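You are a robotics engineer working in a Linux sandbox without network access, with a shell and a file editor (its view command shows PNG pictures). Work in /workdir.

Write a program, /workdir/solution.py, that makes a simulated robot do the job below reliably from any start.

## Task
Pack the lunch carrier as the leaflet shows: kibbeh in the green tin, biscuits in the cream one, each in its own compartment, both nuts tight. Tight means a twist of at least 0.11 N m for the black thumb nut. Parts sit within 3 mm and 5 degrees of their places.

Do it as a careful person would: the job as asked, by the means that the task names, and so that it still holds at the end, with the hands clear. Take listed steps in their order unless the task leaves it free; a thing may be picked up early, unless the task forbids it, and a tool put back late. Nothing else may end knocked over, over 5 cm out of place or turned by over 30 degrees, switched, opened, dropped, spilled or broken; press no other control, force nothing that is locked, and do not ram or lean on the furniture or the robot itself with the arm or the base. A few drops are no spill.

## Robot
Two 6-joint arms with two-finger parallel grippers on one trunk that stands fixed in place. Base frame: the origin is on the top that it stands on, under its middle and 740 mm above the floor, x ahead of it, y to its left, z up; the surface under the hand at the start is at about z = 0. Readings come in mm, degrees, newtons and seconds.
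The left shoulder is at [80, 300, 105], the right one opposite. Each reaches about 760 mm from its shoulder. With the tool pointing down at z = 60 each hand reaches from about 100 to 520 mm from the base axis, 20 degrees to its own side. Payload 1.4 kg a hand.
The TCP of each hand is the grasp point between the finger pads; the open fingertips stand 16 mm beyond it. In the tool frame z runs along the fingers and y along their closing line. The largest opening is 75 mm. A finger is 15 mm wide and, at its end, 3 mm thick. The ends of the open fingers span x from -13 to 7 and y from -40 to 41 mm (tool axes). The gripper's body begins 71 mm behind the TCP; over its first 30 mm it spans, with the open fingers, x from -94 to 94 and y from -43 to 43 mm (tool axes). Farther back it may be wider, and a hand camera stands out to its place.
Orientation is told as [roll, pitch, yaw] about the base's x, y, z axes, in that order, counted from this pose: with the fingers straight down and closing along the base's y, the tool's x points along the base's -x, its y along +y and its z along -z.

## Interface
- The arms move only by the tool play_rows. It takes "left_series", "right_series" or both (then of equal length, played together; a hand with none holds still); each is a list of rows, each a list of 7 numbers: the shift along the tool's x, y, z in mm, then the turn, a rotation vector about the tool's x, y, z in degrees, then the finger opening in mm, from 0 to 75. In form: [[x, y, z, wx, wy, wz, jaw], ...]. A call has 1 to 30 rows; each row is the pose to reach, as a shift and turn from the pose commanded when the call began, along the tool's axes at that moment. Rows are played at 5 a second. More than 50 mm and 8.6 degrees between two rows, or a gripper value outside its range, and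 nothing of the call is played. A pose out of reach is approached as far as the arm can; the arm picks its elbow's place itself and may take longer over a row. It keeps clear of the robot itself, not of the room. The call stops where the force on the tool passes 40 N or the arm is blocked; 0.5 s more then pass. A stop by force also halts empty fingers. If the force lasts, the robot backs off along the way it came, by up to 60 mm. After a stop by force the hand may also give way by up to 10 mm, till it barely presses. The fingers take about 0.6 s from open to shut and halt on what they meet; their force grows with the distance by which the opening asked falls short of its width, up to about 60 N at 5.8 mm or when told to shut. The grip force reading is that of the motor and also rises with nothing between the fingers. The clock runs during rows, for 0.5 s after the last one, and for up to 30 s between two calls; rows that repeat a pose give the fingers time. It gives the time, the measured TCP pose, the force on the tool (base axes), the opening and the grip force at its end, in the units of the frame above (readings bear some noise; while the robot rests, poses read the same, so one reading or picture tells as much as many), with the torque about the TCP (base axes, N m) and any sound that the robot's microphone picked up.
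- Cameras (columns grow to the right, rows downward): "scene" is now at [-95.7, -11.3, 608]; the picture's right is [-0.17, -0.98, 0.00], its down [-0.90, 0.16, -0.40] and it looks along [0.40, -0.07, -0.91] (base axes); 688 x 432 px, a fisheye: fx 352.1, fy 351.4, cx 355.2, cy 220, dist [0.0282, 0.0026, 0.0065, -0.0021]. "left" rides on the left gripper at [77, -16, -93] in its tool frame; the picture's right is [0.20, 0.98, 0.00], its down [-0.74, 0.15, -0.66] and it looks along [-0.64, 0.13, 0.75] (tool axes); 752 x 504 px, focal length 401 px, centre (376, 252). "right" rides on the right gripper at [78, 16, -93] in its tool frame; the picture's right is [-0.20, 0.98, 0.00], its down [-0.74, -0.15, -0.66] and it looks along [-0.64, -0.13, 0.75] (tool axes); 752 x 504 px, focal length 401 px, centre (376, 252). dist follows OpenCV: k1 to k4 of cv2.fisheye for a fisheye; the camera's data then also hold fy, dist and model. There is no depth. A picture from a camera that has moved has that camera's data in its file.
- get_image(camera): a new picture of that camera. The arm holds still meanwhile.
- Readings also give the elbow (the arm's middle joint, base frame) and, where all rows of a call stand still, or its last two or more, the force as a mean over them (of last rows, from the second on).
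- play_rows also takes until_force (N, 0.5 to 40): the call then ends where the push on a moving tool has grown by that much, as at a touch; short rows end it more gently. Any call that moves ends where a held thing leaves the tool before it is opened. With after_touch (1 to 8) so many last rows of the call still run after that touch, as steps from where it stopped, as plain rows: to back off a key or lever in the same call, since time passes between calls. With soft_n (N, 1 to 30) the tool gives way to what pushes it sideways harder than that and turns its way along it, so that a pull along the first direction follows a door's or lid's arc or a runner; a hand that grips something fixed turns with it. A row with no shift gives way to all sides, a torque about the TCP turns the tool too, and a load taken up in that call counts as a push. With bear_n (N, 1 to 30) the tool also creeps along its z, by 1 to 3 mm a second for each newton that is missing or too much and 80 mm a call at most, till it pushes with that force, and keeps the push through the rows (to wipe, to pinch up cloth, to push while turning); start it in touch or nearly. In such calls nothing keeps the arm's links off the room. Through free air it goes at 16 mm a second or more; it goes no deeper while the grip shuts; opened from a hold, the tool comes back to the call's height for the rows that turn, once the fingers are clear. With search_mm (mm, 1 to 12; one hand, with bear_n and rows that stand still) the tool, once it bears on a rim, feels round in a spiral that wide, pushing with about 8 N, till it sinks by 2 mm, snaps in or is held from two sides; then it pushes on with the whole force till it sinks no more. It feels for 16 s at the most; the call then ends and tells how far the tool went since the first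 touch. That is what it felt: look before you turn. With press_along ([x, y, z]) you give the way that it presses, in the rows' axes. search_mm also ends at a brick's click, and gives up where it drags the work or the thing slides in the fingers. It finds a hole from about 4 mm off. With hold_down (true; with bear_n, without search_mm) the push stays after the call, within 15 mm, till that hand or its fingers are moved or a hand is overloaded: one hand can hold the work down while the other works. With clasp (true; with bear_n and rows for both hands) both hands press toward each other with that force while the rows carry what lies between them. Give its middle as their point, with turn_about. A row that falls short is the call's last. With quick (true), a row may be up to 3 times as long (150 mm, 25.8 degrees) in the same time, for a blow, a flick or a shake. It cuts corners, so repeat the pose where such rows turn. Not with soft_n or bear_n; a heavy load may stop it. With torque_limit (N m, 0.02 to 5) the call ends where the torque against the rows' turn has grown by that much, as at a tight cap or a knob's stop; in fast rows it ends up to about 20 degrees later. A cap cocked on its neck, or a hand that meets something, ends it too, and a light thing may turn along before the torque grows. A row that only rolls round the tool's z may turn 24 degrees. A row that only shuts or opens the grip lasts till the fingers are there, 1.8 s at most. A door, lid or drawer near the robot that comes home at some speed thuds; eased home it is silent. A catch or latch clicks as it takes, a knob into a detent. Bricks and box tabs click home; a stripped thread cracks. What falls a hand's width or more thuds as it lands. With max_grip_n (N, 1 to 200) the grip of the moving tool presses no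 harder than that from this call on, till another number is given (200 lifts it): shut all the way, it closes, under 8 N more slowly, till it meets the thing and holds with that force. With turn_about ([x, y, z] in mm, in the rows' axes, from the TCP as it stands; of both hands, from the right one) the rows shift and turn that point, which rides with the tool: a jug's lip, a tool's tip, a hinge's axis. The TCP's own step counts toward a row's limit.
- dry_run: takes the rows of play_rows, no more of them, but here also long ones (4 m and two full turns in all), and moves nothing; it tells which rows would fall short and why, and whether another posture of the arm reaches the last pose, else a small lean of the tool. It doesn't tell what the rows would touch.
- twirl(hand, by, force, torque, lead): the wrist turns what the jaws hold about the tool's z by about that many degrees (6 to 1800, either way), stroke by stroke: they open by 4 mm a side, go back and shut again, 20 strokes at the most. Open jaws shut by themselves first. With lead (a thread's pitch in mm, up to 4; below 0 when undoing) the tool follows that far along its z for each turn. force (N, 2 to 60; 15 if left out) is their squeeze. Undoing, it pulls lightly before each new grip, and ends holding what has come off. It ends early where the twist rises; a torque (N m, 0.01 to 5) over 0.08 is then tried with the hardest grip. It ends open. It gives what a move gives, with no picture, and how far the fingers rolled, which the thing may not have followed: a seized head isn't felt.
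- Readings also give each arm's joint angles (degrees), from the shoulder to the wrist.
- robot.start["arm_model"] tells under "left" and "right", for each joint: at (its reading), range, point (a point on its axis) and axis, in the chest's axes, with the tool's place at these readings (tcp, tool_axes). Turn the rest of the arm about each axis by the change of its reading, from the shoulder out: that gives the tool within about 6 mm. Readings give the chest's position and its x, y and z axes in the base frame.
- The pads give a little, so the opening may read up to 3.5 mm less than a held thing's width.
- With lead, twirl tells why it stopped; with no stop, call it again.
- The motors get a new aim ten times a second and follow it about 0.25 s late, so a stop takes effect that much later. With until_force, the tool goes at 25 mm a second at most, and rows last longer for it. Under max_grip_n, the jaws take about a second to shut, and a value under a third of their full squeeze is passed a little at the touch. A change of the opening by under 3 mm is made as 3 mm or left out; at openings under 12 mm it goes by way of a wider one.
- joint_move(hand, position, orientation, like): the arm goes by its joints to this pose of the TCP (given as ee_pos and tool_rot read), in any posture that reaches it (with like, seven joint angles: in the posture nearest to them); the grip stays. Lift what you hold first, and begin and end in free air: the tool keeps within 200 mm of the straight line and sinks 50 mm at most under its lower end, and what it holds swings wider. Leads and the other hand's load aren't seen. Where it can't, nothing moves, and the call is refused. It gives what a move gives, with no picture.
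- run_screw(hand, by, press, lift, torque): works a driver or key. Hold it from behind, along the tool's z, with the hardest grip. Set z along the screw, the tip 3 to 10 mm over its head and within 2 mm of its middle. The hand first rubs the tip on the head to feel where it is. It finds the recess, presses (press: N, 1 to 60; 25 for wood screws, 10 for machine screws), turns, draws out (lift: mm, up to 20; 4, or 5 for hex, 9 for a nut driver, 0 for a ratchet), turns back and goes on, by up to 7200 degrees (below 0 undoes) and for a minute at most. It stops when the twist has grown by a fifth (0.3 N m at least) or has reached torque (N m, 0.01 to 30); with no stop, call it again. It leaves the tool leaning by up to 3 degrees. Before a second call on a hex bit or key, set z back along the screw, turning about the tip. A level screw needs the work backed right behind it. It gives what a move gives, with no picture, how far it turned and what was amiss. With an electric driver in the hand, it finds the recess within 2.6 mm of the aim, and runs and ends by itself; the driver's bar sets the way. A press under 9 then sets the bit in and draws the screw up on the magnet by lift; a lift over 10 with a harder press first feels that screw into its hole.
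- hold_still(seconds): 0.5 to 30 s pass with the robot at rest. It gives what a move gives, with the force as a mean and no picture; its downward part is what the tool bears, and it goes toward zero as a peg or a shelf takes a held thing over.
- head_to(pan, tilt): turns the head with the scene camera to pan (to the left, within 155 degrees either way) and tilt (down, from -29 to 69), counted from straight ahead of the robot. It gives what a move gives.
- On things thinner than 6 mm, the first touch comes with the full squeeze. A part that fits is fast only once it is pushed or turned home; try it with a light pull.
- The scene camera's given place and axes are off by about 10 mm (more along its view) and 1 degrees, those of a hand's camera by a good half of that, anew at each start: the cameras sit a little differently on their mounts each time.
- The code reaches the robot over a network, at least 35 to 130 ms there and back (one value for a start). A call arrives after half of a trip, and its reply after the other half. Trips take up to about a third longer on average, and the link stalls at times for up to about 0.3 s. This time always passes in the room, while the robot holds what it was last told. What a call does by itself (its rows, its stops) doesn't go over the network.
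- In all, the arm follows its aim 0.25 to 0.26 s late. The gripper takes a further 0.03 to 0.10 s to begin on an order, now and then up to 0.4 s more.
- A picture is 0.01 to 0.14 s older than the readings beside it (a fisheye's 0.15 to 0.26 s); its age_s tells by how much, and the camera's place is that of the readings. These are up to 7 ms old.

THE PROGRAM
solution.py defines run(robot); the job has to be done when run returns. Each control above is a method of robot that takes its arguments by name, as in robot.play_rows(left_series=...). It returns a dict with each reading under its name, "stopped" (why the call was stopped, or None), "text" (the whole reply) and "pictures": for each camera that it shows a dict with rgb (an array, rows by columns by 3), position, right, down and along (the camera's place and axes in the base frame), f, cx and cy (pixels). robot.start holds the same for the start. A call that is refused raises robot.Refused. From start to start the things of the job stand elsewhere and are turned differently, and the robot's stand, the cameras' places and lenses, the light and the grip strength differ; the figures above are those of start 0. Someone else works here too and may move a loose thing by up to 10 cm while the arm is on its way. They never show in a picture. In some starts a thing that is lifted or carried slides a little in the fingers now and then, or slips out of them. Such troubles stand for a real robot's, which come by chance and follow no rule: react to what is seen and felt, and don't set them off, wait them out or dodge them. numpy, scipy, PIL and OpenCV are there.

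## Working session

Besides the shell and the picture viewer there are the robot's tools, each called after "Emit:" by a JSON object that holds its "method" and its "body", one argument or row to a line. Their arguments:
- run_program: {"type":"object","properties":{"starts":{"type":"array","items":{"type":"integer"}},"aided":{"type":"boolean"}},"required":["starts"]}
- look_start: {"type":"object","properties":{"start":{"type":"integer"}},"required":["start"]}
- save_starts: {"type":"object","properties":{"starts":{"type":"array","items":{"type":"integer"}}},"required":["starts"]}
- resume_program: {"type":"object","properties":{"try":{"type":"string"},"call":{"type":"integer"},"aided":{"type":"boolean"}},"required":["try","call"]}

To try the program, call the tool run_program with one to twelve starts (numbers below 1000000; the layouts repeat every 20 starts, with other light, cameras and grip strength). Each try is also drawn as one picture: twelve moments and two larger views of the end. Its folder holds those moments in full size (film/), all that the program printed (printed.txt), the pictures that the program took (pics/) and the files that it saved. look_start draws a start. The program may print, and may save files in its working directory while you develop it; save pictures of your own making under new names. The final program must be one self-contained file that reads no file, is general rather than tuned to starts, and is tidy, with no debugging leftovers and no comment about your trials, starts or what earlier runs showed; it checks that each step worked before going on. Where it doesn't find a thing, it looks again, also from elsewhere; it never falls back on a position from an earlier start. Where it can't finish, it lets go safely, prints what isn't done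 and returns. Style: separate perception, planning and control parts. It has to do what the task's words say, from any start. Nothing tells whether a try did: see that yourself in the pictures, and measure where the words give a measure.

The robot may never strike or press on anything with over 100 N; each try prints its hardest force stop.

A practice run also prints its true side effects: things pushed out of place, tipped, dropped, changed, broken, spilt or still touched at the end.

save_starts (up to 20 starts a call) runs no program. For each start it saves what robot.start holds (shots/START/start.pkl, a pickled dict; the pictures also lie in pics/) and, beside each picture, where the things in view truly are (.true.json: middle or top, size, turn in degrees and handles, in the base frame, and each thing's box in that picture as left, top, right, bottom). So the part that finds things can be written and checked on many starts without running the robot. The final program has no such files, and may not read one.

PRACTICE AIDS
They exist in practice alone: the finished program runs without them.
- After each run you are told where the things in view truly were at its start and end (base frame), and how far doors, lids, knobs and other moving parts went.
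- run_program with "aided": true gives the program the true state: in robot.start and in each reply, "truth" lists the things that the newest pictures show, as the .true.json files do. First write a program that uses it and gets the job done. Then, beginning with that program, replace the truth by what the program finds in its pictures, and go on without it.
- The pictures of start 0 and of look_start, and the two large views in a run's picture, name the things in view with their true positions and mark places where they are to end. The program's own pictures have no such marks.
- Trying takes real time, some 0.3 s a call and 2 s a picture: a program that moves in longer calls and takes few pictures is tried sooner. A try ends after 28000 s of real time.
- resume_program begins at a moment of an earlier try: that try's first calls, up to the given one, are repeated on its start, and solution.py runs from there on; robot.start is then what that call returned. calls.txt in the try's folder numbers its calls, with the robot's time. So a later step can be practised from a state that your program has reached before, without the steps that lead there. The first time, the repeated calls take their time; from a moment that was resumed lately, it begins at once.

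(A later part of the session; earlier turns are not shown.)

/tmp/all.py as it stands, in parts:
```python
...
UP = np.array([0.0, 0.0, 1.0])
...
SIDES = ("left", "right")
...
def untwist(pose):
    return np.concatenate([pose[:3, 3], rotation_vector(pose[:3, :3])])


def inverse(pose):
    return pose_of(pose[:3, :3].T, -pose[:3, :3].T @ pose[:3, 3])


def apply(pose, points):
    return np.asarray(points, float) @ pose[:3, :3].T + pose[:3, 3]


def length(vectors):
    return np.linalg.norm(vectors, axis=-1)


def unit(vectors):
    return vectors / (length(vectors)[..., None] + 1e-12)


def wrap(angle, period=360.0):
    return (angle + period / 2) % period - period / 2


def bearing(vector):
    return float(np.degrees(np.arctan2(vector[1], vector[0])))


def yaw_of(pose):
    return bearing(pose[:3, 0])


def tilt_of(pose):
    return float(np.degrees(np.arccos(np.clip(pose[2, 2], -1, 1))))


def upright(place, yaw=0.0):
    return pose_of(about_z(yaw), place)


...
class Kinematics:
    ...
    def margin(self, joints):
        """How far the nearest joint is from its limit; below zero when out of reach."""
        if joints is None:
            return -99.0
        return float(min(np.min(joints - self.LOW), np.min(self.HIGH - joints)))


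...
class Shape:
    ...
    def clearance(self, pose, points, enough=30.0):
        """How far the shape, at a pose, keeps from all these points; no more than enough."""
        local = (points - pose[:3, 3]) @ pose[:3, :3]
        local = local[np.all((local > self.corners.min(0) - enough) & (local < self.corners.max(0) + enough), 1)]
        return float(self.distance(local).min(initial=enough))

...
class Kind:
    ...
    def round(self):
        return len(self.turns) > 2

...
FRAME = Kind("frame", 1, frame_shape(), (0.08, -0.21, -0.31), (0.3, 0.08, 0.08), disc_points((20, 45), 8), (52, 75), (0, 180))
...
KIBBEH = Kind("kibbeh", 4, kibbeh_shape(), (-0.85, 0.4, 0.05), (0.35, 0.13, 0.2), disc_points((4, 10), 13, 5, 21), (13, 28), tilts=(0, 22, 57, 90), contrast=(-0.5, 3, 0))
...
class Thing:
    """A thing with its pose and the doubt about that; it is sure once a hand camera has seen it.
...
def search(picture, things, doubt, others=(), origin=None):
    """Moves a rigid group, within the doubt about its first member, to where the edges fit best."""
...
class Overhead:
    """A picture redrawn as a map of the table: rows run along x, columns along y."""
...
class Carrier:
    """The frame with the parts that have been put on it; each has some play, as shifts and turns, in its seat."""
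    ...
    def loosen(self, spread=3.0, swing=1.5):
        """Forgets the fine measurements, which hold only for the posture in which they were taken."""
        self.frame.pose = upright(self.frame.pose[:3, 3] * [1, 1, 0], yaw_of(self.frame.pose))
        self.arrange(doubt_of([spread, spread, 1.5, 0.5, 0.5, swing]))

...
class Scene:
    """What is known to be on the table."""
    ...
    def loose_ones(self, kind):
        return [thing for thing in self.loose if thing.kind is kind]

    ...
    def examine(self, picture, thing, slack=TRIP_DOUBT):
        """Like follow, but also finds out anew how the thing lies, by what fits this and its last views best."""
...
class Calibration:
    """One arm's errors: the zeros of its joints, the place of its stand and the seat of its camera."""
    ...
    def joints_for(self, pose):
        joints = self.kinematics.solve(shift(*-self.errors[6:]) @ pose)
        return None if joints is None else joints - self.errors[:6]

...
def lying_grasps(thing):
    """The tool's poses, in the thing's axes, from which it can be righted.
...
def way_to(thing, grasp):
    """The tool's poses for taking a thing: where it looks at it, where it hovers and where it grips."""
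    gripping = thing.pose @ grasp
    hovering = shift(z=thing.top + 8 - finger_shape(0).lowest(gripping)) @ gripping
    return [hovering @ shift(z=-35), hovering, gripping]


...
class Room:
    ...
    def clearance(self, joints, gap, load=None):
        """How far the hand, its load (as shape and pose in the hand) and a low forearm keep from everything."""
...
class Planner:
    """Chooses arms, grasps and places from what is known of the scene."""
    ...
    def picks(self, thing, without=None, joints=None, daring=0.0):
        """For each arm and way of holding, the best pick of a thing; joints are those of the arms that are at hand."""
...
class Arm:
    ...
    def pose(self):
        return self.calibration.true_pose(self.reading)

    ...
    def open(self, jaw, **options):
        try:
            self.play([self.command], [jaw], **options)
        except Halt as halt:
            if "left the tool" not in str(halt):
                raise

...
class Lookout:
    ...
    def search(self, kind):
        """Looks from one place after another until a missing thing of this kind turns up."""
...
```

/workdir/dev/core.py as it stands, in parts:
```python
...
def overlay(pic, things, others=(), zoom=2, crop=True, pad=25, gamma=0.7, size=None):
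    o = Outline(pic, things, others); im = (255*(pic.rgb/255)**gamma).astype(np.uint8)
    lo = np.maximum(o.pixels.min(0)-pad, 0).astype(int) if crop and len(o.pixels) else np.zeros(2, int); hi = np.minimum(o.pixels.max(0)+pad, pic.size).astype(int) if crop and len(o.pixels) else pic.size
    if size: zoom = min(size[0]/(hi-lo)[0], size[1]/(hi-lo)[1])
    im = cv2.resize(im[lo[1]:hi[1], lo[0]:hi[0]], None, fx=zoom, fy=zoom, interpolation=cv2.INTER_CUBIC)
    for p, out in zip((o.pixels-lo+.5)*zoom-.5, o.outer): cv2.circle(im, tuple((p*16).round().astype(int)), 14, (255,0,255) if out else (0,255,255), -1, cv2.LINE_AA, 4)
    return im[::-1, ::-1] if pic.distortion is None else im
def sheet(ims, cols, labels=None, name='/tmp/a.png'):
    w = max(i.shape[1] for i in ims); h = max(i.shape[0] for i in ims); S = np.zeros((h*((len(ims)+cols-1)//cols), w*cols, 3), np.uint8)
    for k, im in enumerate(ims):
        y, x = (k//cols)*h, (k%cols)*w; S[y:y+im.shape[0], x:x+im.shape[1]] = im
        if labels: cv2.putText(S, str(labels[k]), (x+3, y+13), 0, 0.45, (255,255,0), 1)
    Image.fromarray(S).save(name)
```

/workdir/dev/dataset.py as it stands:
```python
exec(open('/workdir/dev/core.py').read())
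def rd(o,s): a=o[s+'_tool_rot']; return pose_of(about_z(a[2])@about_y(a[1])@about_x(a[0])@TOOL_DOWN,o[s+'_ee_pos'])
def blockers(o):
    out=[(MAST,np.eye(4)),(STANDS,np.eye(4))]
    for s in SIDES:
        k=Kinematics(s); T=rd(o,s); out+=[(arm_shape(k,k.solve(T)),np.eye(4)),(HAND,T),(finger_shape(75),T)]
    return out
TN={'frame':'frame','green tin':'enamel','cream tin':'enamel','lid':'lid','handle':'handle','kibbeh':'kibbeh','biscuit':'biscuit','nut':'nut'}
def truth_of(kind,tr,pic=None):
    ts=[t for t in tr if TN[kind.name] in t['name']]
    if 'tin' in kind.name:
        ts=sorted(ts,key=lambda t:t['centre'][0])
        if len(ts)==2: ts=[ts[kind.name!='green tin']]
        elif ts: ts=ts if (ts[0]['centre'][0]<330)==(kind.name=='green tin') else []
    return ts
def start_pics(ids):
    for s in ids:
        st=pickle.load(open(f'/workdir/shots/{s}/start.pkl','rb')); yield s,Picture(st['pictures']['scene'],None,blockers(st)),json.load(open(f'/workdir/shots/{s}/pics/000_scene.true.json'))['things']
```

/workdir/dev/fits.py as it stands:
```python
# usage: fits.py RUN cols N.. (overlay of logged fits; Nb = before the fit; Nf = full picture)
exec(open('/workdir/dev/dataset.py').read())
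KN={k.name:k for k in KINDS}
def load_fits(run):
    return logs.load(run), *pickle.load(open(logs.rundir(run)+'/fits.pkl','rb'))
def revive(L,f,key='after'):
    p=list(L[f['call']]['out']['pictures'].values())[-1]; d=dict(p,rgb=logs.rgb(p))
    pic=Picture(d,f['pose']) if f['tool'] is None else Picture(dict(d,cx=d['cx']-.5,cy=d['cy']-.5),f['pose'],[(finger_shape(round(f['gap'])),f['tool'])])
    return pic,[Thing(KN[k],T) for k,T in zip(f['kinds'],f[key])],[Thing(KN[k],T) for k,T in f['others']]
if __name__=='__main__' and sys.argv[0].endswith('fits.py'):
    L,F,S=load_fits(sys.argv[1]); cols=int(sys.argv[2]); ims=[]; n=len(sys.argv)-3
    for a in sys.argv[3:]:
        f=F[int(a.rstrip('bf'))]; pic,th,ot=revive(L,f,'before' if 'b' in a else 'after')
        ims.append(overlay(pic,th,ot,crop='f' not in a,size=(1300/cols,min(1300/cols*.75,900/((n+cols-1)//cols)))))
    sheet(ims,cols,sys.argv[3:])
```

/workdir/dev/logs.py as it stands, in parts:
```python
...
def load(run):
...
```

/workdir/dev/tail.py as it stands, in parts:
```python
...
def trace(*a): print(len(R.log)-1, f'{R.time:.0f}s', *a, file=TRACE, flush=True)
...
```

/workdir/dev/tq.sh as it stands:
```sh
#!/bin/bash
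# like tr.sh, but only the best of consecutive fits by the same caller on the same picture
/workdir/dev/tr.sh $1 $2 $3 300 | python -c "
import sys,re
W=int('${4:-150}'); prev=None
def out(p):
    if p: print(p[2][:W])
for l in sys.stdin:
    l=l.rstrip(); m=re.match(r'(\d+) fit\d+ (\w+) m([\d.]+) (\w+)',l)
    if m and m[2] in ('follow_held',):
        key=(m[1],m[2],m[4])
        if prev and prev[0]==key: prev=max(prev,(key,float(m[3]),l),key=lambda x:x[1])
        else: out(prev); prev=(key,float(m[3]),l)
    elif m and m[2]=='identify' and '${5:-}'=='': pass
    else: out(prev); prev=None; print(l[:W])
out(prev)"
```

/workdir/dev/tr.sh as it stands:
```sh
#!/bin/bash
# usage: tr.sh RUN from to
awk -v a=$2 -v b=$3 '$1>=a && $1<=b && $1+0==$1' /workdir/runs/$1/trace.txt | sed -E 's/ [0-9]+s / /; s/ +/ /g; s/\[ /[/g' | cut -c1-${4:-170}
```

```bash
cd /workdir; dev/tq.sh 045_start95 142 152 130 | head -24; echo ...; dev/tq.sh 045_start95 2000 2030 130 | grep -v "m0.4[5-7]" | tail -32; python - <<'E'
import sys; sys.argv=['x']
exec(open('/workdir/dev/fits.py').read())
import collections
for d in sorted(glob.glob('runs/04[2-5]*')+glob.glob('runs/03[67]*')):
    t=open(d+'/trace.txt').read().split('\n')
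    for i,l in enumerate(t):
        if 'search_carrier' in l:
            nxt=[]
            for m in t[i+1:]:
                if ' advance ' in m or 'take_stock' in m or 'TROUBLE' in m: break
                nxt.append(m)
            ms=sorted([(float(m.split(' m')[1][:4]),m.split('err')[-1][:40]) for m in nxt if 'identify' in m],reverse=True)[:1]
            acc=[m.split('accept')[1][:6] for m in nxt if 'accept' in m]
            if '045_start95' not in d or acc: print(d[5:],l.split()[0],l.split('search_carrier')[1],ms,acc[:1])
E
```

```text
142 advance kibbeh
142 choose right lean12 cost3.1 at[150.4 -33.4 17.6]
146 fit151 examine m0.53 kibbeh err[-3. 3. -4.6] t2.7/123
146 TROUBLE choose Trouble('neither arm can get hold of the kibbeh')
146 recover Trouble('neither arm can get hold of the kibbeh')
148 take_stock cream tin err[-0.1 -0.1 0.3] y-89.9 t0.6/0; lid err[-0.1 -1.5 -3.2] t0.7/0; handle err[-1.6 -1.1 -0.4] y-0.2 t0.4/0
148 advance kibbeh
148 choose right lean12 cost3.1 at[150.4 -33.3 17.6]
151 fit172 examine m0.42 kibbeh err[-2. 4.3 -4.1] t5.9/123
151 TROUBLE choose Trouble('neither arm can get hold of the kibbeh')
151 recover Trouble('neither arm can get hold of the kibbeh')
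...
2004 search_carrier kibbeh
2008 fit1448 measure m0.79 frame err[-0.1 0.6 -0.1] y0.4 t0.5/0 kibbeh err[-0.3 1.1 0.7] t1.0/0
2008 accept False [37.4 46.3 24. 49.7 -36.2 -65.1]
2008 advance kibbeh
2008 choose left lean0 cost6.4 at[236. 98.2 42.9]
2012 fit1489 examine m0.48 kibbeh err[-2.9 -15.3 15.1] t59.3/0
2012 choose right lean24 cost8.2 at[234.8 109.8 32.4]
2012 advance kibbeh
2012 choose right lean24 cost6.7 at[234.8 109.8 32.4]
2017 fit1520 examine m0.60 kibbeh err[4.6 -5.2 7.2] t1.7/0
2017 choose right lean34 cost3.9 at[232.6 117.1 26.6]
2020 fit1561 examine m0.79 kibbeh err[0.8 -0.3 1.2] t0.9/0
2029 descend left 1.8 err[0.1 -0.1 1.8 -0. -0.1 -0.1]
2030 grip jaw0 gap30.2 f10.9
036_start24 739  biscuit [(0.56, '[ 0.8  0.6 -2. ] t0.0/0')] [' False']
036_start24 904  biscuit [(0.76, '[ 2.4  0.1 -3.1] t0.5/0')] [' False']
036_start24 1091  biscuit [(0.58, '[-14.4 -12.8  10.5] t0.7/0')] [' False']
036_start24 1198  biscuit [(0.65, '[-9.7 -8.4  6.8] t0.4/0')] []
036_start26 619  biscuit [(0.56, '[ 3.1 -2.3 -3.7] t0.3/0')] []
036_start27 909  biscuit [(0.63, '[0.5 5.5 1.5] t0.3/0')] []
036_start29 933  biscuit [] []
036_start30 864  biscuit [(0.53, '[ 3.2  4.5 -2.6] t0.1/0')] []
036_start35 870  biscuit [(0.75, '[  1.3 -15.9  12.2] t0.5/0')] []
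036_start39 870  biscuit [(0.52, '[-2.  -5.2  2.4] t0.4/0')] []
037_start56 1262  handle [] []
037_start56 1366  handle [] []
037_start58 1569  handle [(0.79, '[0.6 1.3 0.8] y0.0 t0.5/0')] [' False']
037_start58 1677  handle [] []
042_start67 782  handle [] []
042_start67 888  handle [] []
042_start68 674  biscuit [(0.74, '[10.6 -4.2 -4.9] t0.1/0')] []
042_start77 1248  nut [(0.85, '[ 12.1  23.1 -12.6] t91.1/0')] [' False']
042_start77 1353  nut [(0.86, '[ 12.6  23.4 -13. ] t91.3/0')] [' False']
042_start77 1458  nut [(0.86, '[ 11.8  21.9 -12. ] t90.3/0')] [' False']
042_start77 1616  nut [(0.85, '[ 12.6  23.3 -13.3] t91.0/0')] [' False']
042_start77 1757  nut [(0.84, '[ 12.5  22.8 -12.8] t91.1/0')] [' False']
042_start77 1862  nut [(0.85, '[ 12.1  22.9 -12.7] t91.0/0')] [' False']
042_start77 1967  nut [(0.85, '[ 12.6  22.4 -12.7] t91.0/0')] [' False']
042_start77 2072  nut [(0.88, '[ 12.8  23.5 -13.3] t90.6/0')] [' False']
042_start77 2177  nut [(0.97, '[ 23.4 119.9  -8.2] t179.7/0')] [' False']
042_start77 2283  nut [(0.84, '[ 12.5  23.5 -13.4] t91.2/0')] [' False']
042_start77 2388  nut [(0.86, '[ 12.4  23.1 -13.1] t90.8/0')] [' False']
043_start22 573  handle [(0.46, '[-100.2  321.2   94.8] y-54.0 t90.2/94')] []
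044_start61 870  lid [(0.76, '[-5.   0.8  1.7] t1.1/0')] [' True ']
044_start72 402  kibbeh [(0.91, '[-0.9  1.2  1.8] t0.3/0')] [' False']
044_start72 510  kibbeh [(0.91, '[-1.4 -0.4  2. ] t0.6/0')] [' False']
044_start72 618  kibbeh [(0.89, '[-1.5  0.2  1.7] t0.9/0')] [' False']
044_start72 730  kibbeh [(0.91, '[ 6.3 -4.8 -4. ] t56.2/0')] [' False']
044_start72 838  kibbeh [(0.92, '[-1.   0.5  1.6] t0.6/0')] [' False']
044_start72 962  kibbeh [(0.91, '[-1.2  1.6  2.3] t0.7/0')] [' False']
044_start72 1070  kibbeh [(0.93, '[ 5.9 -4.  -5.9] t90.0/0')] [' False']
044_start72 1181  kibbeh [(0.9, '[-1.2  0.9  1.7] t0.8/0')] []
044_start78 828  lid [(0.63, '[-144.   380.6   67.5] t1.3/9')] [' False']
044_start78 1074  lid [(0.66, '[-142.7  382.6   65.8] t1.4/9')] [' False']
044_start78 1205  lid [(0.66, '[-143.5  381.    66.8] t1.4/9')] [' False']
044_start87 246  kibbeh [(0.95, '[ 5.4  0.  -3.5] t0.3/0')] [' True ']
044_start87 617  biscuit [(0.72, '[ 2.4  5.9 -4.8] t0.3/0')] []
045_start95 427  kibbeh [(0.95, '[-1.   1.9 -0.4] t0.1/0')] [' False']
045_start95 546  kibbeh [(0.93, '[-2.   5.4 -2.5] t21.9/0')] [' False']
045_start95 669  kibbeh [(0.92, '[-0.8 -1.7  2.7] t0.1/0')] [' False']
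045_start95 788  kibbeh [(0.94, '[-0.6  2.3 -0.4] t0.1/0')] [' False']
045_start95 907  kibbeh [(0.94, '[-1.5  3.  -1.1] t0.1/0')] [' False']
045_start95 1022  kibbeh [(0.94, '[-0.9 -1.3  2.2] t0.5/0')] [' False']
045_start95 1274  kibbeh [(0.97, '[-0.4  2.7 -1.4] t90.2/0')] [' False']
045_start95 1389  kibbeh [(0.96, '[-0.  -1.6  2.2] t0.6/0')] [' False']
045_start95 1504  kibbeh [(0.94, '[-1.9  2.6 -1.7] t90.1/0')] [' False']
045_start95 1636  kibbeh [(0.92, '[-1.6  4.  -2.2] t0.1/0')] [' False']
045_start95 1885  kibbeh [(0.93, '[-1.7  6.7 -4.7] t90.0/0')] [' False']
045_start95 2004  kibbeh [(0.94, '[-0.1  1.8 -0.6] t0.1/0')] [' False']
```

```bash
cd /workdir; cat > dev/k95.py <<'E'
import sys; sys.argv=['x']
exec(open('/workdir/dev/fits.py').read())
def scene_at(S,call):
    s=S[max(k for k in S if k<=call)]
    sc=Scene(); sc.clutter=s['clutter']; sc.loose=[Thing(KN[k],T,d,True) for k,T,d in s['loose']]; sc.carrier=Carrier(Thing(FRAME,s['frame']))
    for seat,(T,full) in zip(sc.carrier.seats,s['seats']): seat.pose=T; seat.thing=Thing(seat.kind,T) if full else None
    sc.carrier.loosen(); cal={x:Calibration(x) for x in SIDES}
    for x in SIDES: cal[x].errors=s['arms'][x]['errors']; cal[x].mount=s['arms'][x]['mount']
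    return sc,cal
def head_at(L,F,call):
    f=[f for f in F if f['tool'] is None and f['call']<=call][-1]; pic,_,_=revive(L,f); pic.blockers=blockers([l['out'] for l in L[:f['call']] if 'left_ee_pos' in l.get('out',{})][-1]); return Overhead(pic)
E
cat > /tmp/t.py <<'E'
exec(open('/workdir/dev/k95.py').read())
L,F,S=load_fits('045_start95'); ims=[]
for call in (146,151):
    sc,cal=scene_at(S,call); sc.overhead=head_at(L,F,call); f=[f for f in F if f['call']==call][0]; pic,(t0,),_=revive(L,f,'before')
    t=min(sc.loose_ones(KIBBEH),key=lambda x:length(x.middle-t0.middle)); print(sc.examine(pic,t),t.middle,tilt_of(t.pose),bearing(t.pose[:3,2]),t.bottom); ims.append(overlay(pic,[t],size=(400,400),pad=90))
    P=Planner(sc,cal)
    for side in SIDES:
        room=P.room(side,t,6.0)
        for g in lying_grasps(t):
            way=way_to(t,g); q=[cal[side].joints_for(p) for p in way]
            print(side,f'lean{180-tilt_of(way[2]):.0f} yaw{yaw_of(way[2]):.0f}',[round(cal[side].kinematics.margin(x)) if x is not None else None for x in q],[round(room.clearance(x,46)) for x in q if x is not None]) if call==146 and all(x is not None and cal[side].kinematics.margin(x)>-10 for x in q) else 0
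    print({k:round(p.cost,1) for k,p in P.picks(t,None,None,6.).items()})
ims.append(overlay(sc.overhead.picture,sc.things,size=(600,400),crop=False)); sheet(ims,3)
E
python /tmp/t.py
```

```text
True [153.75 -31.33  19.51] 58.504173142324845 -0.6055531549733386 0.7679829403996674
left lean38 yaw179 [-8, 1, 8] [2, 1, -3]
left lean30 yaw179 [-2, 7, 13] [3, 1, 1]
left lean15 yaw179 [7, 15, 22] [25, 1, 1]
left lean0 yaw179 [14, 22, 29] [30, 20, 3]
left lean15 yaw179 [19, 27, 34] [28, 6, -8]
left lean30 yaw179 [21, 29, 36] [-6, -17, -28]
left lean38 yaw179 [21, 30, 32] [-19, -28, -29]
left lean38 yaw-1 [22, 31, 39] [-24, -15, -30]
left lean30 yaw-1 [22, 31, 35] [-3, -14, -15]
left lean15 yaw-1 [20, 28, 28] [30, 8, -3]
left lean0 yaw-1 [16, 20, 20] [30, 20, 3]
left lean15 yaw-1 [9, 12, 12] [30, 1, 1]
left lean30 yaw-1 [-1, 3, 3] [15, 1, 1]
left lean38 yaw-1 [-8, -3, -3] [8, 1, -3]
right lean38 yaw179 [0, 8, 15] [2, 1, -3]
right lean30 yaw179 [5, 13, 20] [3, 1, 1]
right lean15 yaw179 [13, 21, 29] [25, 1, 1]
right lean0 yaw179 [19, 27, 35] [30, 20, 3]
right lean15 yaw179 [23, 31, 39] [28, 6, -8]
right lean30 yaw179 [23, 33, 35] [-6, -17, -28]
right lean38 yaw179 [22, 30, 30] [-19, -28, -29]
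right lean38 yaw-1 [24, 34, 42] [-24, -15, -30]
right lean30 yaw-1 [24, 33, 40] [-3, -14, -15]
right lean15 yaw-1 [23, 30, 30] [30, 8, -3]
right lean0 yaw-1 [20, 21, 21] [30, 20, 3]
right lean15 yaw-1 [9, 11, 11] [30, 1, 1]
right lean30 yaw-1 [-3, 0, 0] [15, 1, 1]
{}
True [153.63 -31.13  19.07] 57.73704399095389 -0.2562825797942416 0.3015458087120493
{}
```

View /tmp/a.png

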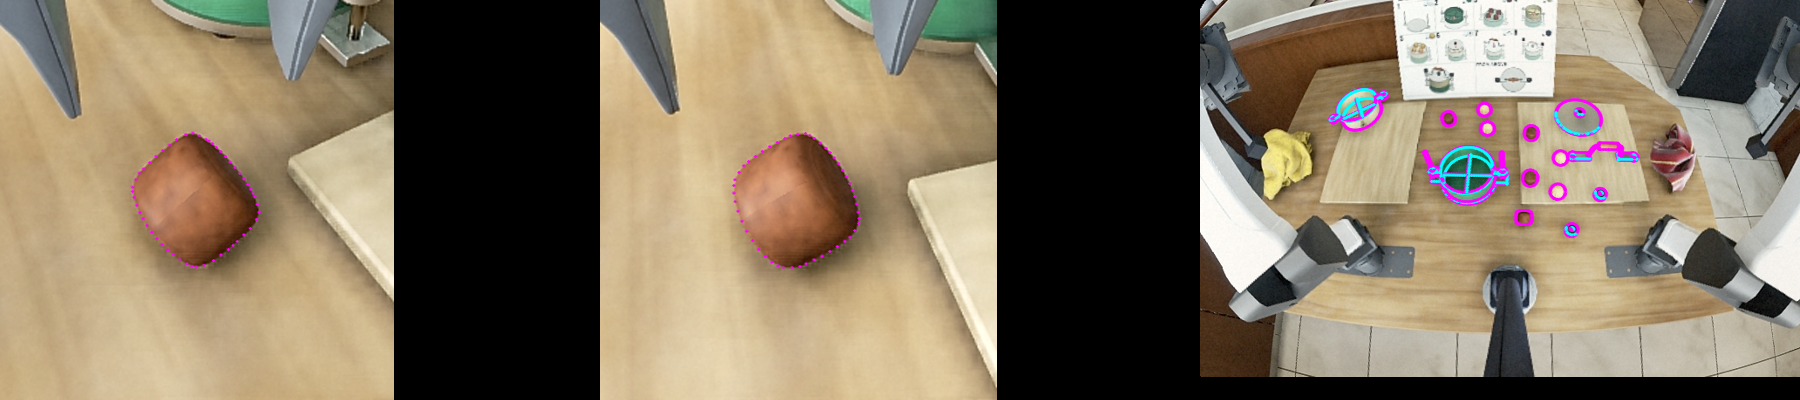

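```bash
cd /workdir; dev/tq.sh 045_start89 795 925 175 | grep -E "seat|observer|cross_check (True|False)|descend|insert|accept" | cut -c1-150 | head -64
```

```text
800 descend left 1.4 err[-0. 0.7 1.4 0.3 -0.3 0.1]
804 seat [0. 0. 82.] heading165
810 descend left -0.5 err[0.3 -0.8 -0.5 -0.2 -0. 0.1]
818 descend left 5.8 err[1. 0.1 5.8 0.3 -0. 0.1]
818 insert False [0.6 0.6 14.4]
823 descend left -2.1 err[1. -0.2 -2.1 -0.1 0.2 -0.1]
831 descend left 6.4 err[0.5 -0.1 6.4 -0. 0. -0.1]
831 insert False [-0.4 -0.4 13. ]
838 descend left -1.5 err[-0.1 0.9 -1.5 -0.2 0.1 -0. ]
846 descend left 5.6 err[0.5 1.3 5.6 0.1 -0.1 0.1]
846 insert False [-0.2 -0.5 14.1]
851 descend left -1.4 err[-0.1 0.4 -1.4 -0.1 0.1 0.3]
856 descend left 12.8 err[0.1 1. 12.8 0. -0.1 -0.2]
856 insert False [0.6 0.3 12.8]
863 descend left -0.9 err[0.1 0.1 -0.9 0.3 -0.1 -0.2]
870 descend left -1.3 err[-0.4 0. -1.3 -0.2 -0.1 0.1]
878 descend left 5.6 err[0.3 1.2 5.6 0.5 -0.4 0.3]
878 insert False [0.3 -0.4 13.5]
883 descend left -2.4 err[-0.2 -0.8 -2.4 -0.2 0.1 -0.2]
889 descend left -1.5 err[-0.8 -0.3 -1.5 -0.3 0.2 0.2]
895 descend left 9.5 err[1.2 -0.4 9.5 0.1 -0.1 -0.3]
895 insert False [0.3 -0.8 13.1]
901 descend left 0.6 err[0.1 0.9 0.6 -0.1 0.1 -0.1]
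911 descend left 3.9 err[0.2 0.4 3.9 0.7 -0.2 0.1]
911 insert True [-0.7 0.2 15.2]
915 accept True [-0. 2. 0.7 -0. -0.1 -1.2]
```

```bash
cd /workdir; dev/tq.sh 045_start84 880 1090 190 | grep -E "seat|follow_held|measure|insert|accept" | cut -c1-150 | awk 'NR<=12 || NR>58' | head -30; echo; dev/tq.sh 045_start83 1150 1200 170 | cut -c1-170 | head -30
```

```text
891 fit548 follow_held m0.90 nut err[0.8 3. 3.9] t0.7/0
891 seat [-78. 0. 103.9] heading36
895 fit549 follow_held m0.91 nut err[-1.4 2.3 0.8] t0.1/0
895 fit550 measure m0.82 frame err[1.2 2.3 -0.7] y-0.2 t0.5/0 nut err[1. 2.1 0.3] t0.6/0
901 fit551 follow_held m0.90 nut err[-1.2 2.5 -0.1] t0.7/1
901 fit552 measure m0.80 frame err[1.5 2.8 -1.1] y-0.2 t0.6/0 nut err[1.4 2.7 -0. ] t0.5/0
911 insert False [0.9 -0.2 16.3]
914 fit553 follow_held m0.90 nut err[-0.9 1.5 -0.2] t0.8/1
914 fit554 measure m0.80 frame err[0.8 1.9 -1. ] y-0.4 t0.7/0 nut err[0.5 1.7 0.1] t0.4/0
918 fit555 follow_held m0.93 nut err[-0.7 3.1 0.4] t0.5/1
918 fit556 measure m0.81 frame err[1.8 2.9 -1.3] y-0.3 t0.7/0 nut err[1.7 2.8 -0.2] t0.4/0
929 insert False [0. -1.1 18.1]
1089 fit594 measure m0.83 frame err[0.9 2.2 0.5] y0.6 t0.9/0 nut err[-0.2 1.7 1. ] t0.5/0
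1089 measure h6.20 y0.3 z105.0 off[0.9 -1.1 25.1] black[318.0, 82.0, 113.0]y118.0 lunch[287.0, 153.0, 56.0]y114.0

1150 fit770 follow_held m0.95 nut err[2.6 2.4 2.4] t0.8/0
1150 fit771 measure m0.80 frame err[1.9 2.4 1.3] y0.4 t0.6/0 nut err[2.6 2.4 0.9] t0.7/0
1150 insert True [0.2 0.7 0.1]
1154 fit772 measure m0.81 frame err[1.6 2.6 1.4] y0.3 t0.7/0 nut err[2.1 2.2 2.6] t0.7/0
1154 accept True [-0.1 0.1 0. -0.1 0.1 0.1]
1155 approach fasten
1159 fit773 measure m0.82 frame err[3. 0.4 -0.1] y0.6 t0.2/0 nut err[3. -0.2 0.4] t0.2/0
1159 measure h6.20 y0.3 z103.6 off[3.6 4.7 23. ] black[267.0, 30.0, 113.0]y-145.0 lunch[189.0, 31.0, 56.0]y179.0
1163 descend left -1.7 err[0.1 -0.1 -1.7 -0.1 -0. 0. ]
1165 fit774 measure m0.84 frame err[2.9 -0.4 0.2] y0.8 t0.1/0 nut err[3. -1.2 0.7] t0.1/0
1165 measure h6.20 y0.2 z104.0 off[0.2 0.2 7.9] black[267.0, 30.0, 113.0]y-145.0 lunch[189.0, 31.0, 56.0]y179.0
1168 descend left -0.3 err[0. -0.4 -0.3 0.3 0.1 -0.1]
1169 TROUBLE approach Trouble('the fingers rub on the carrier')
1169 recover Trouble('the fingers rub on the carrier')
1172 take_stock frame err[-0.9 0.2 0. ] y-0.1 t0.0/0; green tin err[-0.8 0.2 0. ] y-0.1 t0.0/0; kibbeh [215.2 56.8 25. ] t0; kibbeh [212. 7.5 25. ] t0; kibbeh [166.3 56.5
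1172 approach fasten
1175 fit776 measure m0.83 frame err[2.8 -0.1 0.4] y0.4 t0.1/0 nut err[2.8 -0.2 0.8] t0.1/0
1175 measure h6.20 y0.5 z104.2 off[2.3 0.7 20.2] black[267.0, 30.0, 113.0]y-145.0 lunch[189.0, 31.0, 56.0]y179.0
1178 descend left 1.5 err[-0. 0. 1.5 -0.1 -0.3 0. ]
1180 fit777 measure m0.85 frame err[2. -0.6 0.4] y0.9 t0.0/0 nut err[1.9 -1.5 0.8] t0.0/0
1180 measure h6.20 y0.5 z104.4 off[1. 0.1 11.3] black[267.0, 30.0, 113.0]y-145.0 lunch[189.0, 31.0, 56.0]y179.0
1184 descend left -0.9 err[0. 0.6 -0.9 0.1 0.3 0. ]
1185 TROUBLE approach Trouble('the fingers rub on the carrier')
1185 recover Trouble('the fingers rub on the carrier')
1188 take_stock frame err[-0.9 0.2 0. ] y-0.1 t0.0/0; green tin err[-0.9 0.2 0. ] y-0.1 t0.0/0; kibbeh [215.1 56.8 25. ] t0; kibbeh [212. 7.4 25. ] t0; kibbeh [166.2 56.5
1188 approach fasten
1192 fit779 measure m0.80 frame err[1.9 1.4 0.1] y-0.0 t0.5/0 nut err[2.5 1.9 1.2] t0.5/0
1192 measure h6.20 y0.1 z103.3 off[-0.8 -0.4 26.4] black[267.0, 30.0, 113.0]y-145.0 lunch[189.0, 31.0, 56.0]y179.0
1197 descend left 1.6 err[-0.6 0.7 1.6 0.2 -0.1 0.1]
1199 fit780 measure m0.80 frame err[2.2 0.5 0.2] y0.4 t0.7/0 nut err[2.8 0.2 1.5] t0.7/0
```

```bash
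cd /workdir; cat > dev/rel2.py <<'E'
import sys; A=sys.argv[1:]; sys.argv=['x']
exec(open('/workdir/dev/fits.py').read())
import re
np.set_printoptions(precision=1)
rows=[]
for d in sorted(sum((glob.glob(f'/workdir/runs/{a}*') for a in A[1:]),[])):
    L=pickle.load(open(d+'/log.pkl','rb')); F=pickle.load(open(d+'/fits.pkl','rb'))[0]; T=open(d+'/trace.txt').read().split('\n')
    seats=[int(l.split()[0]) for l in T if re.search(r's seat \[',l) and {'nut':'103.9','lid':' 82.'}[A[0]] in l]
    ins=[(int(l.split()[0]),'True' in l) for l in T if ' insert ' in l]
    for c0 in seats:
        nx=[i for i in ins if i[0]>c0]
        if not nx: continue
        tries=next((k for k,i in enumerate(nx) if i[1]),-1); c1=nx[0][0]
        hs=[f for f in F if c0<f['call']<c1-3 and f['who']=='follow_held' and f['kinds'][0]==A[0]]
        if not hs: continue
        h=hs[-1]; m=[f for f in F if f['call']==h['call'] and f['who']=='measure']
        if not m: continue
        m=m[-1]; tr=L[h['call']]['out']['truth']; tr=tr['things'] if isinstance(tr,dict) else tr
        th=Thing(KN[A[0]],h['after'][0]); fr=Thing(FRAME,m['after'][0])
        x=min([x for x in tr if A[0] in x['name']],key=lambda x:length(x['centre']-th.middle),default=None); y=[x for x in tr if 'frame' in x['name']]
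        if not x or not y: continue
        y=y[0]; dy=wrap(y['yaw']-yaw_of(fr.pose),180); loc=inverse(fr.pose)@th.pose
        spot=np.array([np.sign(loc[0,3])*78*(A[0]=='nut'),0,112 if A[0]=='nut' else 88]); est=apply(fr.pose,spot); tru=apply(upright([*y['centre'][:2],0],yaw_of(fr.pose)+dy),spot)
        eh=th.middle-x['centre']; ef=est-tru; v=th.middle-h['pose'][:3,3]; a=unit(v*[1,1,0]); b=np.cross(UP,a); B=np.array([a,b,UP])
        rows.append([*(B@(eh-ef)),np.degrees(np.arcsin(-unit(v)[2])),tries,tilt_of(fr.pose),*(B@(est-apply(upright(fr.middle*[1,1,0],yaw_of(fr.pose)),spot)))[:2]])
        if tries: print(d[14:],np.array(rows[-1]))
R=np.array(rows); print(len(R),R.mean(0),R.std(0))
for lo,hi in ((0,25),(25,40),(40,55),(55,70),(70,90)):
    k=(R[:,3]>lo)&(R[:,3]<=hi)
    if k.any(): print(lo,hi,k.sum(),R[k].mean(0),R[k].std(0)[:3])
E
python dev/rel2.py nut 037 042 044 045; python dev/rel2.py lid 037 042 044 045
```

```text
037_start44 [-1.5  0.7 -1.  40.9  1.   0.2  0.2  0.2]
037_start45 [ 0.7 -2.  -0.5 42.8  1.   0.9 -0.4  0.8]
037_start50 [ 1.   0.8  0.3 33.   1.   0.7 -0.2 -0.7]
037_start59 [-1.9  0.6  1.1 40.9  2.   0.4  0.1 -0.4]
042_start62 [-1.4 -1.6  0.6 40.3  5.   0.6  0.5  0.2]
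042_start69 [-2.1  1.2 -0.6 40.1  4.   0.2  0.2 -0.1]
044_start61 [-0.4 -0.2  1.  37.9  1.   0.6  0.1 -0.6]
044_start64 [-1.3 -0.6 -0.2 43.9  7.   0.4 -0.3  0.3]
044_start65 [ 3.2 -0.4 -0.9 16.6  1.   0.4 -0.3 -0.1]
044_start79 [-2.2  1.8  1.7 39.1  1.   0.5 -0.1 -0.5]
044_start82 [-1.5 -2.   0.4 42.   1.   0.5  0.1  0.5]
044_start87 [-1.7 -0.2  1.8 40.4  3.   0.3  0.2  0.3]
045_start84 [-2.4 -1.9  1.8 40.6  9.   0.6 -0.2  0.5]
045_start90 [-1.5  0.9  0.2 31.5  1.   0.5  0.2  0.5]
82 [-0.1 -0.   0.2 41.6  0.5  0.6 -0.1 -0.1] [ 1.1  0.8  1.  13.6  1.5  0.3  0.4  0.4]
0 25 5 [ 1.9  0.2 -0.7 21.3  0.2  0.4  0.1 -0.1] [1.1 0.4 0.4]
25 40 41 [-0.1 -0.   0.2 35.5  0.1  0.6 -0.1 -0.3] [1.1 0.8 0.9]
40 55 24 [-0.6 -0.1  0.3 41.2  1.4  0.4 -0.1  0.1] [1.  1.  0.8]
55 70 6 [-0.1 -0.1  0.8 66.4  0.   0.7 -0.5 -0.3] [0.5 0.7 1.8]
70 90 6 [ 0.1  0.1 -0.6 75.9  0.   1.1 -0.5  0.2] [0.7 0.7 1. ]
045_start84 [ 0.4 -0.5 -0.1 32.2  1.   0.3 -0.1 -0.2]
045_start89 [-0.  -1.8  1.4 21.9  6.   0.4 -0.2 -0.2]
045_start98 [ 0.5  0.6 -0.8 25.   1.   0.7 -0.  -0.4]
49 [ 0.4 -0.4 -0.  36.   0.2  0.5  0.1 -0.1] [0.8 0.8 1.4 6.7 0.9 0.3 0.2 0.2]
0 25 4 [-0.2 -0.  -1.9 22.8  1.8  0.5 -0.1 -0.2] [0.7 1.1 3.5]
25 40 25 [ 0.6 -0.3  0.1 32.6  0.   0.5  0.1 -0.2] [0.9 0.8 0.9]
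40 55 20 [ 0.1 -0.5  0.1 42.9  0.   0.5  0.1 -0.1] [0.7 0.7 0.8]
```

```bash
cd /workdir; grep -E "approach (left|right)|rub on" runs/045_start83/trace.txt | cut -c1-170; python - <<'E'
import sys; sys.argv=['x']
exec(open('/workdir/dev/fits.py').read())
L=logs.load('045_start83')
for c in (1169,1185,1359,1376):
    s='left' if 'left_series' in L[c]['kw'] else 'right'; a,b=L[c-1]['out'],L[c]['out']; row=np.array(L[c]['kw'][s+'_series'][-1][:6])
    print(c,s,len(L[c]['kw'][s+'_series']),'moved',untwist(inverse(rd(a,s))@rd(b,s)),'asked',row,'F',b[s+'_force'],'M',b[s+'_moment'],b[s+'_joint angles'],180-tilt_of(rd(b,s)))
E
grep -h "approach \(left\|right\)" runs/04[45]*/trace.txt | python -c "
import sys,re,numpy as np
R=np.array([[float(x) for x in ' '.join(re.findall(r'\[(.*?)\]',l)).split()] for l in sys.stdin]).reshape(-1,6)
print(np.percentile(np.linalg.norm(R[:,:3],axis=1),[5,50,90,99,100]),np.percentile(np.linalg.norm(R[:,3:],axis=1),[5,50,90,99,100]))"
```

```text
1169 1799s TROUBLE approach Trouble('the fingers rub on the carrier')
1169 1799s recover Trouble('the fingers rub on the carrier')
1185 1823s TROUBLE approach Trouble('the fingers rub on the carrier')
1185 1823s recover Trouble('the fingers rub on the carrier')
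1207 1854s approach right lean15 x11 lags [-0.7 -0.1 -0.5  0.   0.1 -0. ] [-0.4 -0.7 -0.  -0.1  0.1  0.4]
1359 2110s TROUBLE approach Trouble('the fingers rub on the carrier')
1359 2110s recover Trouble('the fingers rub on the carrier')
1376 2138s TROUBLE approach Trouble('the fingers rub on the carrier')
1376 2138s recover Trouble('the fingers rub on the carrier')
1398 2170s approach right lean15 x11 lags [ 0.7 -0.7 -0.2 -0.1 -0.1 -0.2] [-0.5  0.6  1.4  0.1  0.2  0. ]
1609 2500s approach right lean15 x11 lags [-1.4 -0.6 -1.4  0.   0.2 -0.3] [-1.  -0.9 -0.4 -0.   0.1 -0.2]
1701 2623s approach right lean15 x11 lags [-0.3  1.   0.1  0.  -0.  -0.3] [-0.3  0.9  0.2 -0.2 -0.1 -0.1]
1169 left 15 moved [ -4.18   1.51  -0.72  30.96  -1.2  115.21] asked [ -2.59   0.34   0.55  31.2   -0.91 115.67] F [0.6, -0.3, 0.7] M [0.01, 0.0, 0.02] [51.8, 13.2, 0.0, 87.5, 71.7, 79.3, -56.5] 13.109371778899742
1185 left 10 moved [-1.87 -0.8  -0.04 20.2  -1.06 77.21] asked [-2.04 -0.   -0.27 20.55 -0.64 77.27] F [1.3, -1.3, 0.7] M [0.07, -0.03, 0.0] [52.5, 11.9, 0.0, 89.8, 66.4, 83.8, -33.0] 13.382803869851273
1359 left 15 moved [ -3.42   1.44   3.11  31.77  -0.35 116.2 ] asked [ -2.18   0.5    2.08  31.37  -0.43 116.  ] F [0.3, -1.0, -0.3] M [-0.01, 0.02, 0.04] [77.3, -0.9, 0.0, 103.3, 72.6, 77.7, -66.6] 13.303322053041171
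1376 left 10 moved [-1.01 -0.33  1.   20.9  -0.14 76.95] asked [-1.53  0.1   1.06 20.77 -0.31 77.19] F [-0.8, 2.0, -0.8] M [-0.01, -0.02, 0.04] [78.1, -3.2, 0.0, 105.8, 65.0, 85.0, -25.9] 13.336865206123434
[0.61023304 1.44392696 2.65232914 4.07314534 4.39772669] [0.13106602 0.37416574 0.73484692 0.94800901 1.12249722]
```

```bash
cd /workdir; dev/tq.sh 045_start91 905 960 150 | grep -vE "identify m0.[45]|descend" | cut -c1-150 | head -22; echo; dev/tq.sh 045_start99 974 1060 150 | grep -vE "identify m0.[45]|descend" | cut -c1-150 | head -16; echo;  dev/tq.sh 045_start96 895 950 150 | grep -vE "identify m0.[45]" | cut -c1-130 | head -30
```

```text
910 fit525 follow_held m0.91 nut err[1.5 -1.7 1.3] t0.9/0
910 fit526 measure m0.80 frame err[1.9 -1.8 0.7] y0.8 t1.1/0 handle err[1.3 -2. 1.6] y-0.0 t1.2/0
910 insert True [-0. 0.5 0.5]
914 fit527 measure m0.71 frame err[0.9 -0.3 0.6] y1.0 t0.9/0 nut err[0.3 -0.5 1.9] t0.9/0
914 accept True [-0.1 0.3 1.1 -0.4 -0.8 0. ]
915 advance nut
915 TROUBLE choose Trouble('neither arm can get hold of the nut')
915 recover Trouble('neither arm can get hold of the nut')
919 take_stock frame err[0.6 -1.3 0. ] y0.2 t0.0/0; green tin err[-0.4 -0.3 0. ] y0.2 t0.0/0; kibbeh [231.6 -69.1 25. ] t0; kibbeh [277.4 -71.3 25. ] 
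919 advance nut
919 search nut
923 advance nut
923 choose right lean15 cost2.6 at[-23.9 -431.5 12.9]
928 fit536 examine m0.86 nut err[-4.1 -4.3 3.5] t3.1/0
928 choose right lean15 cost2.1 at[-26.1 -434.3 13.5]
931 fit540 examine m0.81 nut err[-3. -4.1 3.7] t1.4/0
939 grip jaw0 gap24.1 f56.9
942 fit548 follow_held m0.79 nut err[-3.8 -4.2 3.7] t3.2/0
942 seat [-78. 0. 103.9] heading-60
946 fit549 follow_held m0.92 nut err[0.4 -1. 0.1] t1.3/1
946 fit550 measure m0.77 frame err[1.6 -0.2 -0.3] y0.4 t0.4/0 nut err[0.8 -0.3 0.2] t0.2/0
951 fit551 follow_held m0.90 nut err[0.9 -1.6 -0.5] t0.4/0

977 fit718 measure m0.73 frame err[1.8 1.4 0.1] y0.6 t0.3/0 nut err[2.2 0.6 -0.8] t1.2/0
977 accept True [0.4 0.3 -0.9 -0.3 0.9 0.1]
978 advance nut
978 choose right lean35 cost6.4 at[537.2 -561.8 13.4]
981 fit719 examine m0.32 nut err[355.1 -161.3 -0.4] t5.1/4
981 TROUBLE advance Trouble('the nut is not where it was')
981 recover Trouble('the nut is not where it was')
983 take_stock frame err[-0.8 1.4 0. ] y0.4 t0.0/0; green tin err[-1.8 1.3 0. ] y0.4 t0.0/0; kibbeh [313.3 -11.8 25. ] t0; kibbeh [268.9 -10.3 25. ] t
983 advance nut
983 search nut
1001 advance nut
1001 choose right lean25 cost3.2 at[184. -410.3 8.2]
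1004 fit739 examine m0.91 nut err[-1.9 -1.4 -0.9] t2.3/4
1004 choose right lean25 cost3.0 at[184.1 -409.4 9.1]
1007 fit743 examine m0.89 nut err[-1.7 -1.4 -1. ] t1.5/4
1016 grip jaw0 gap24.8 f49.6

898 descend left 1.3 err[-0.2 -0. 1.3 0.1 -0.1 0.1]
900 fit442 follow_held m0.94 nut err[0.8 1.2 0.4] t0.4/0
900 fit443 measure m0.78 frame err[1.8 2.5 -0.1] y-0.6 t0.7/0 handle err[0.8 1.6 0.4] y-0.6 t0.9/0
900 insert True [0.2 -0.4 1. ]
904 fit444 measure m0.81 frame err[2. 1.8 -0.2] y-0.6 t0.7/0 nut err[1.3 0.8 0.7] t0.5/0
904 accept True [-0. 0. 1.3 -0.3 -0.1 -0. ]
905 advance nut
905 choose right lean30 cost6.5 at[112.5 -228.6 12.5]
908 fit445 examine m0.96 nut err[0.1 1.1 3.9] t1.2/0
908 choose right lean30 cost6.2 at[114.1 -228.9 13.9]
909 !! {'right hand out of reach, approached as far as the arm can': "row 4 (row 4: the arm would meet the robot's body; short by 
909 TROUBLE advance Halt("right hand out of reach, approached as far as the arm can: row 4 (row 4: the arm would meet the robot's 
909 recover Halt("right hand out of reach, approached as far as the arm can: row 4 (row 4: the arm would meet the robot's body; sh
911 take_stock nut err[0.1 1.1 3.9] t0.0/0; frame err[1.8 0.4 0. ] y-0.7 t0.0/0; green tin err[0.8 -0.7 0. ] y-0.7 t0.0/0; kibbeh 
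911 advance nut
911 choose right lean30 cost9.3 at[114.1 -228.9 13.9]
914 fit450 examine m0.94 nut err[0.2 1.1 3.9] t0.4/0
914 choose right lean30 cost8.8 at[114.2 -228.9 13.9]
917 fit458 examine m0.87 nut err[0.5 1.6 3.4] t0.3/0
924 descend left -0.1 err[-0.2 0.3 -0.1 0.4 -0.4 -0.1]
925 grip jaw0 gap24.3 f59.8
926 !! {'right hand out of reach, approached as far as the arm can': "row 2 (row 2: the arm would meet the robot's body; short by 
926 TROUBLE advance Halt("right hand out of reach, approached as far as the arm can: row 2 (row 2: the arm would meet the robot's 
926 recover Halt("right hand out of reach, approached as far as the arm can: row 2 (row 2: the arm would meet the robot's body; sh
927 !! {'right hand out of reach, approached as far as the arm can': "row 1 (row 1: the arm would meet the robot's body; short by 
927 TROUBLE recover Halt("right hand out of reach, approached as far as the arm can: row 1 (row 1: the arm would meet the robot's 
927 advance nut
927 seat [-78. 0. 103.9] heading-96
931 fit470 follow_held m0.90 nut err[2. 0.8 2.7] t0.4/2
931 fit471 measure m0.85 frame err[1.4 1.1 1.5] y-0.5 t0.7/0 nut err[1.6 0.3 1.2] t0.7/0
```

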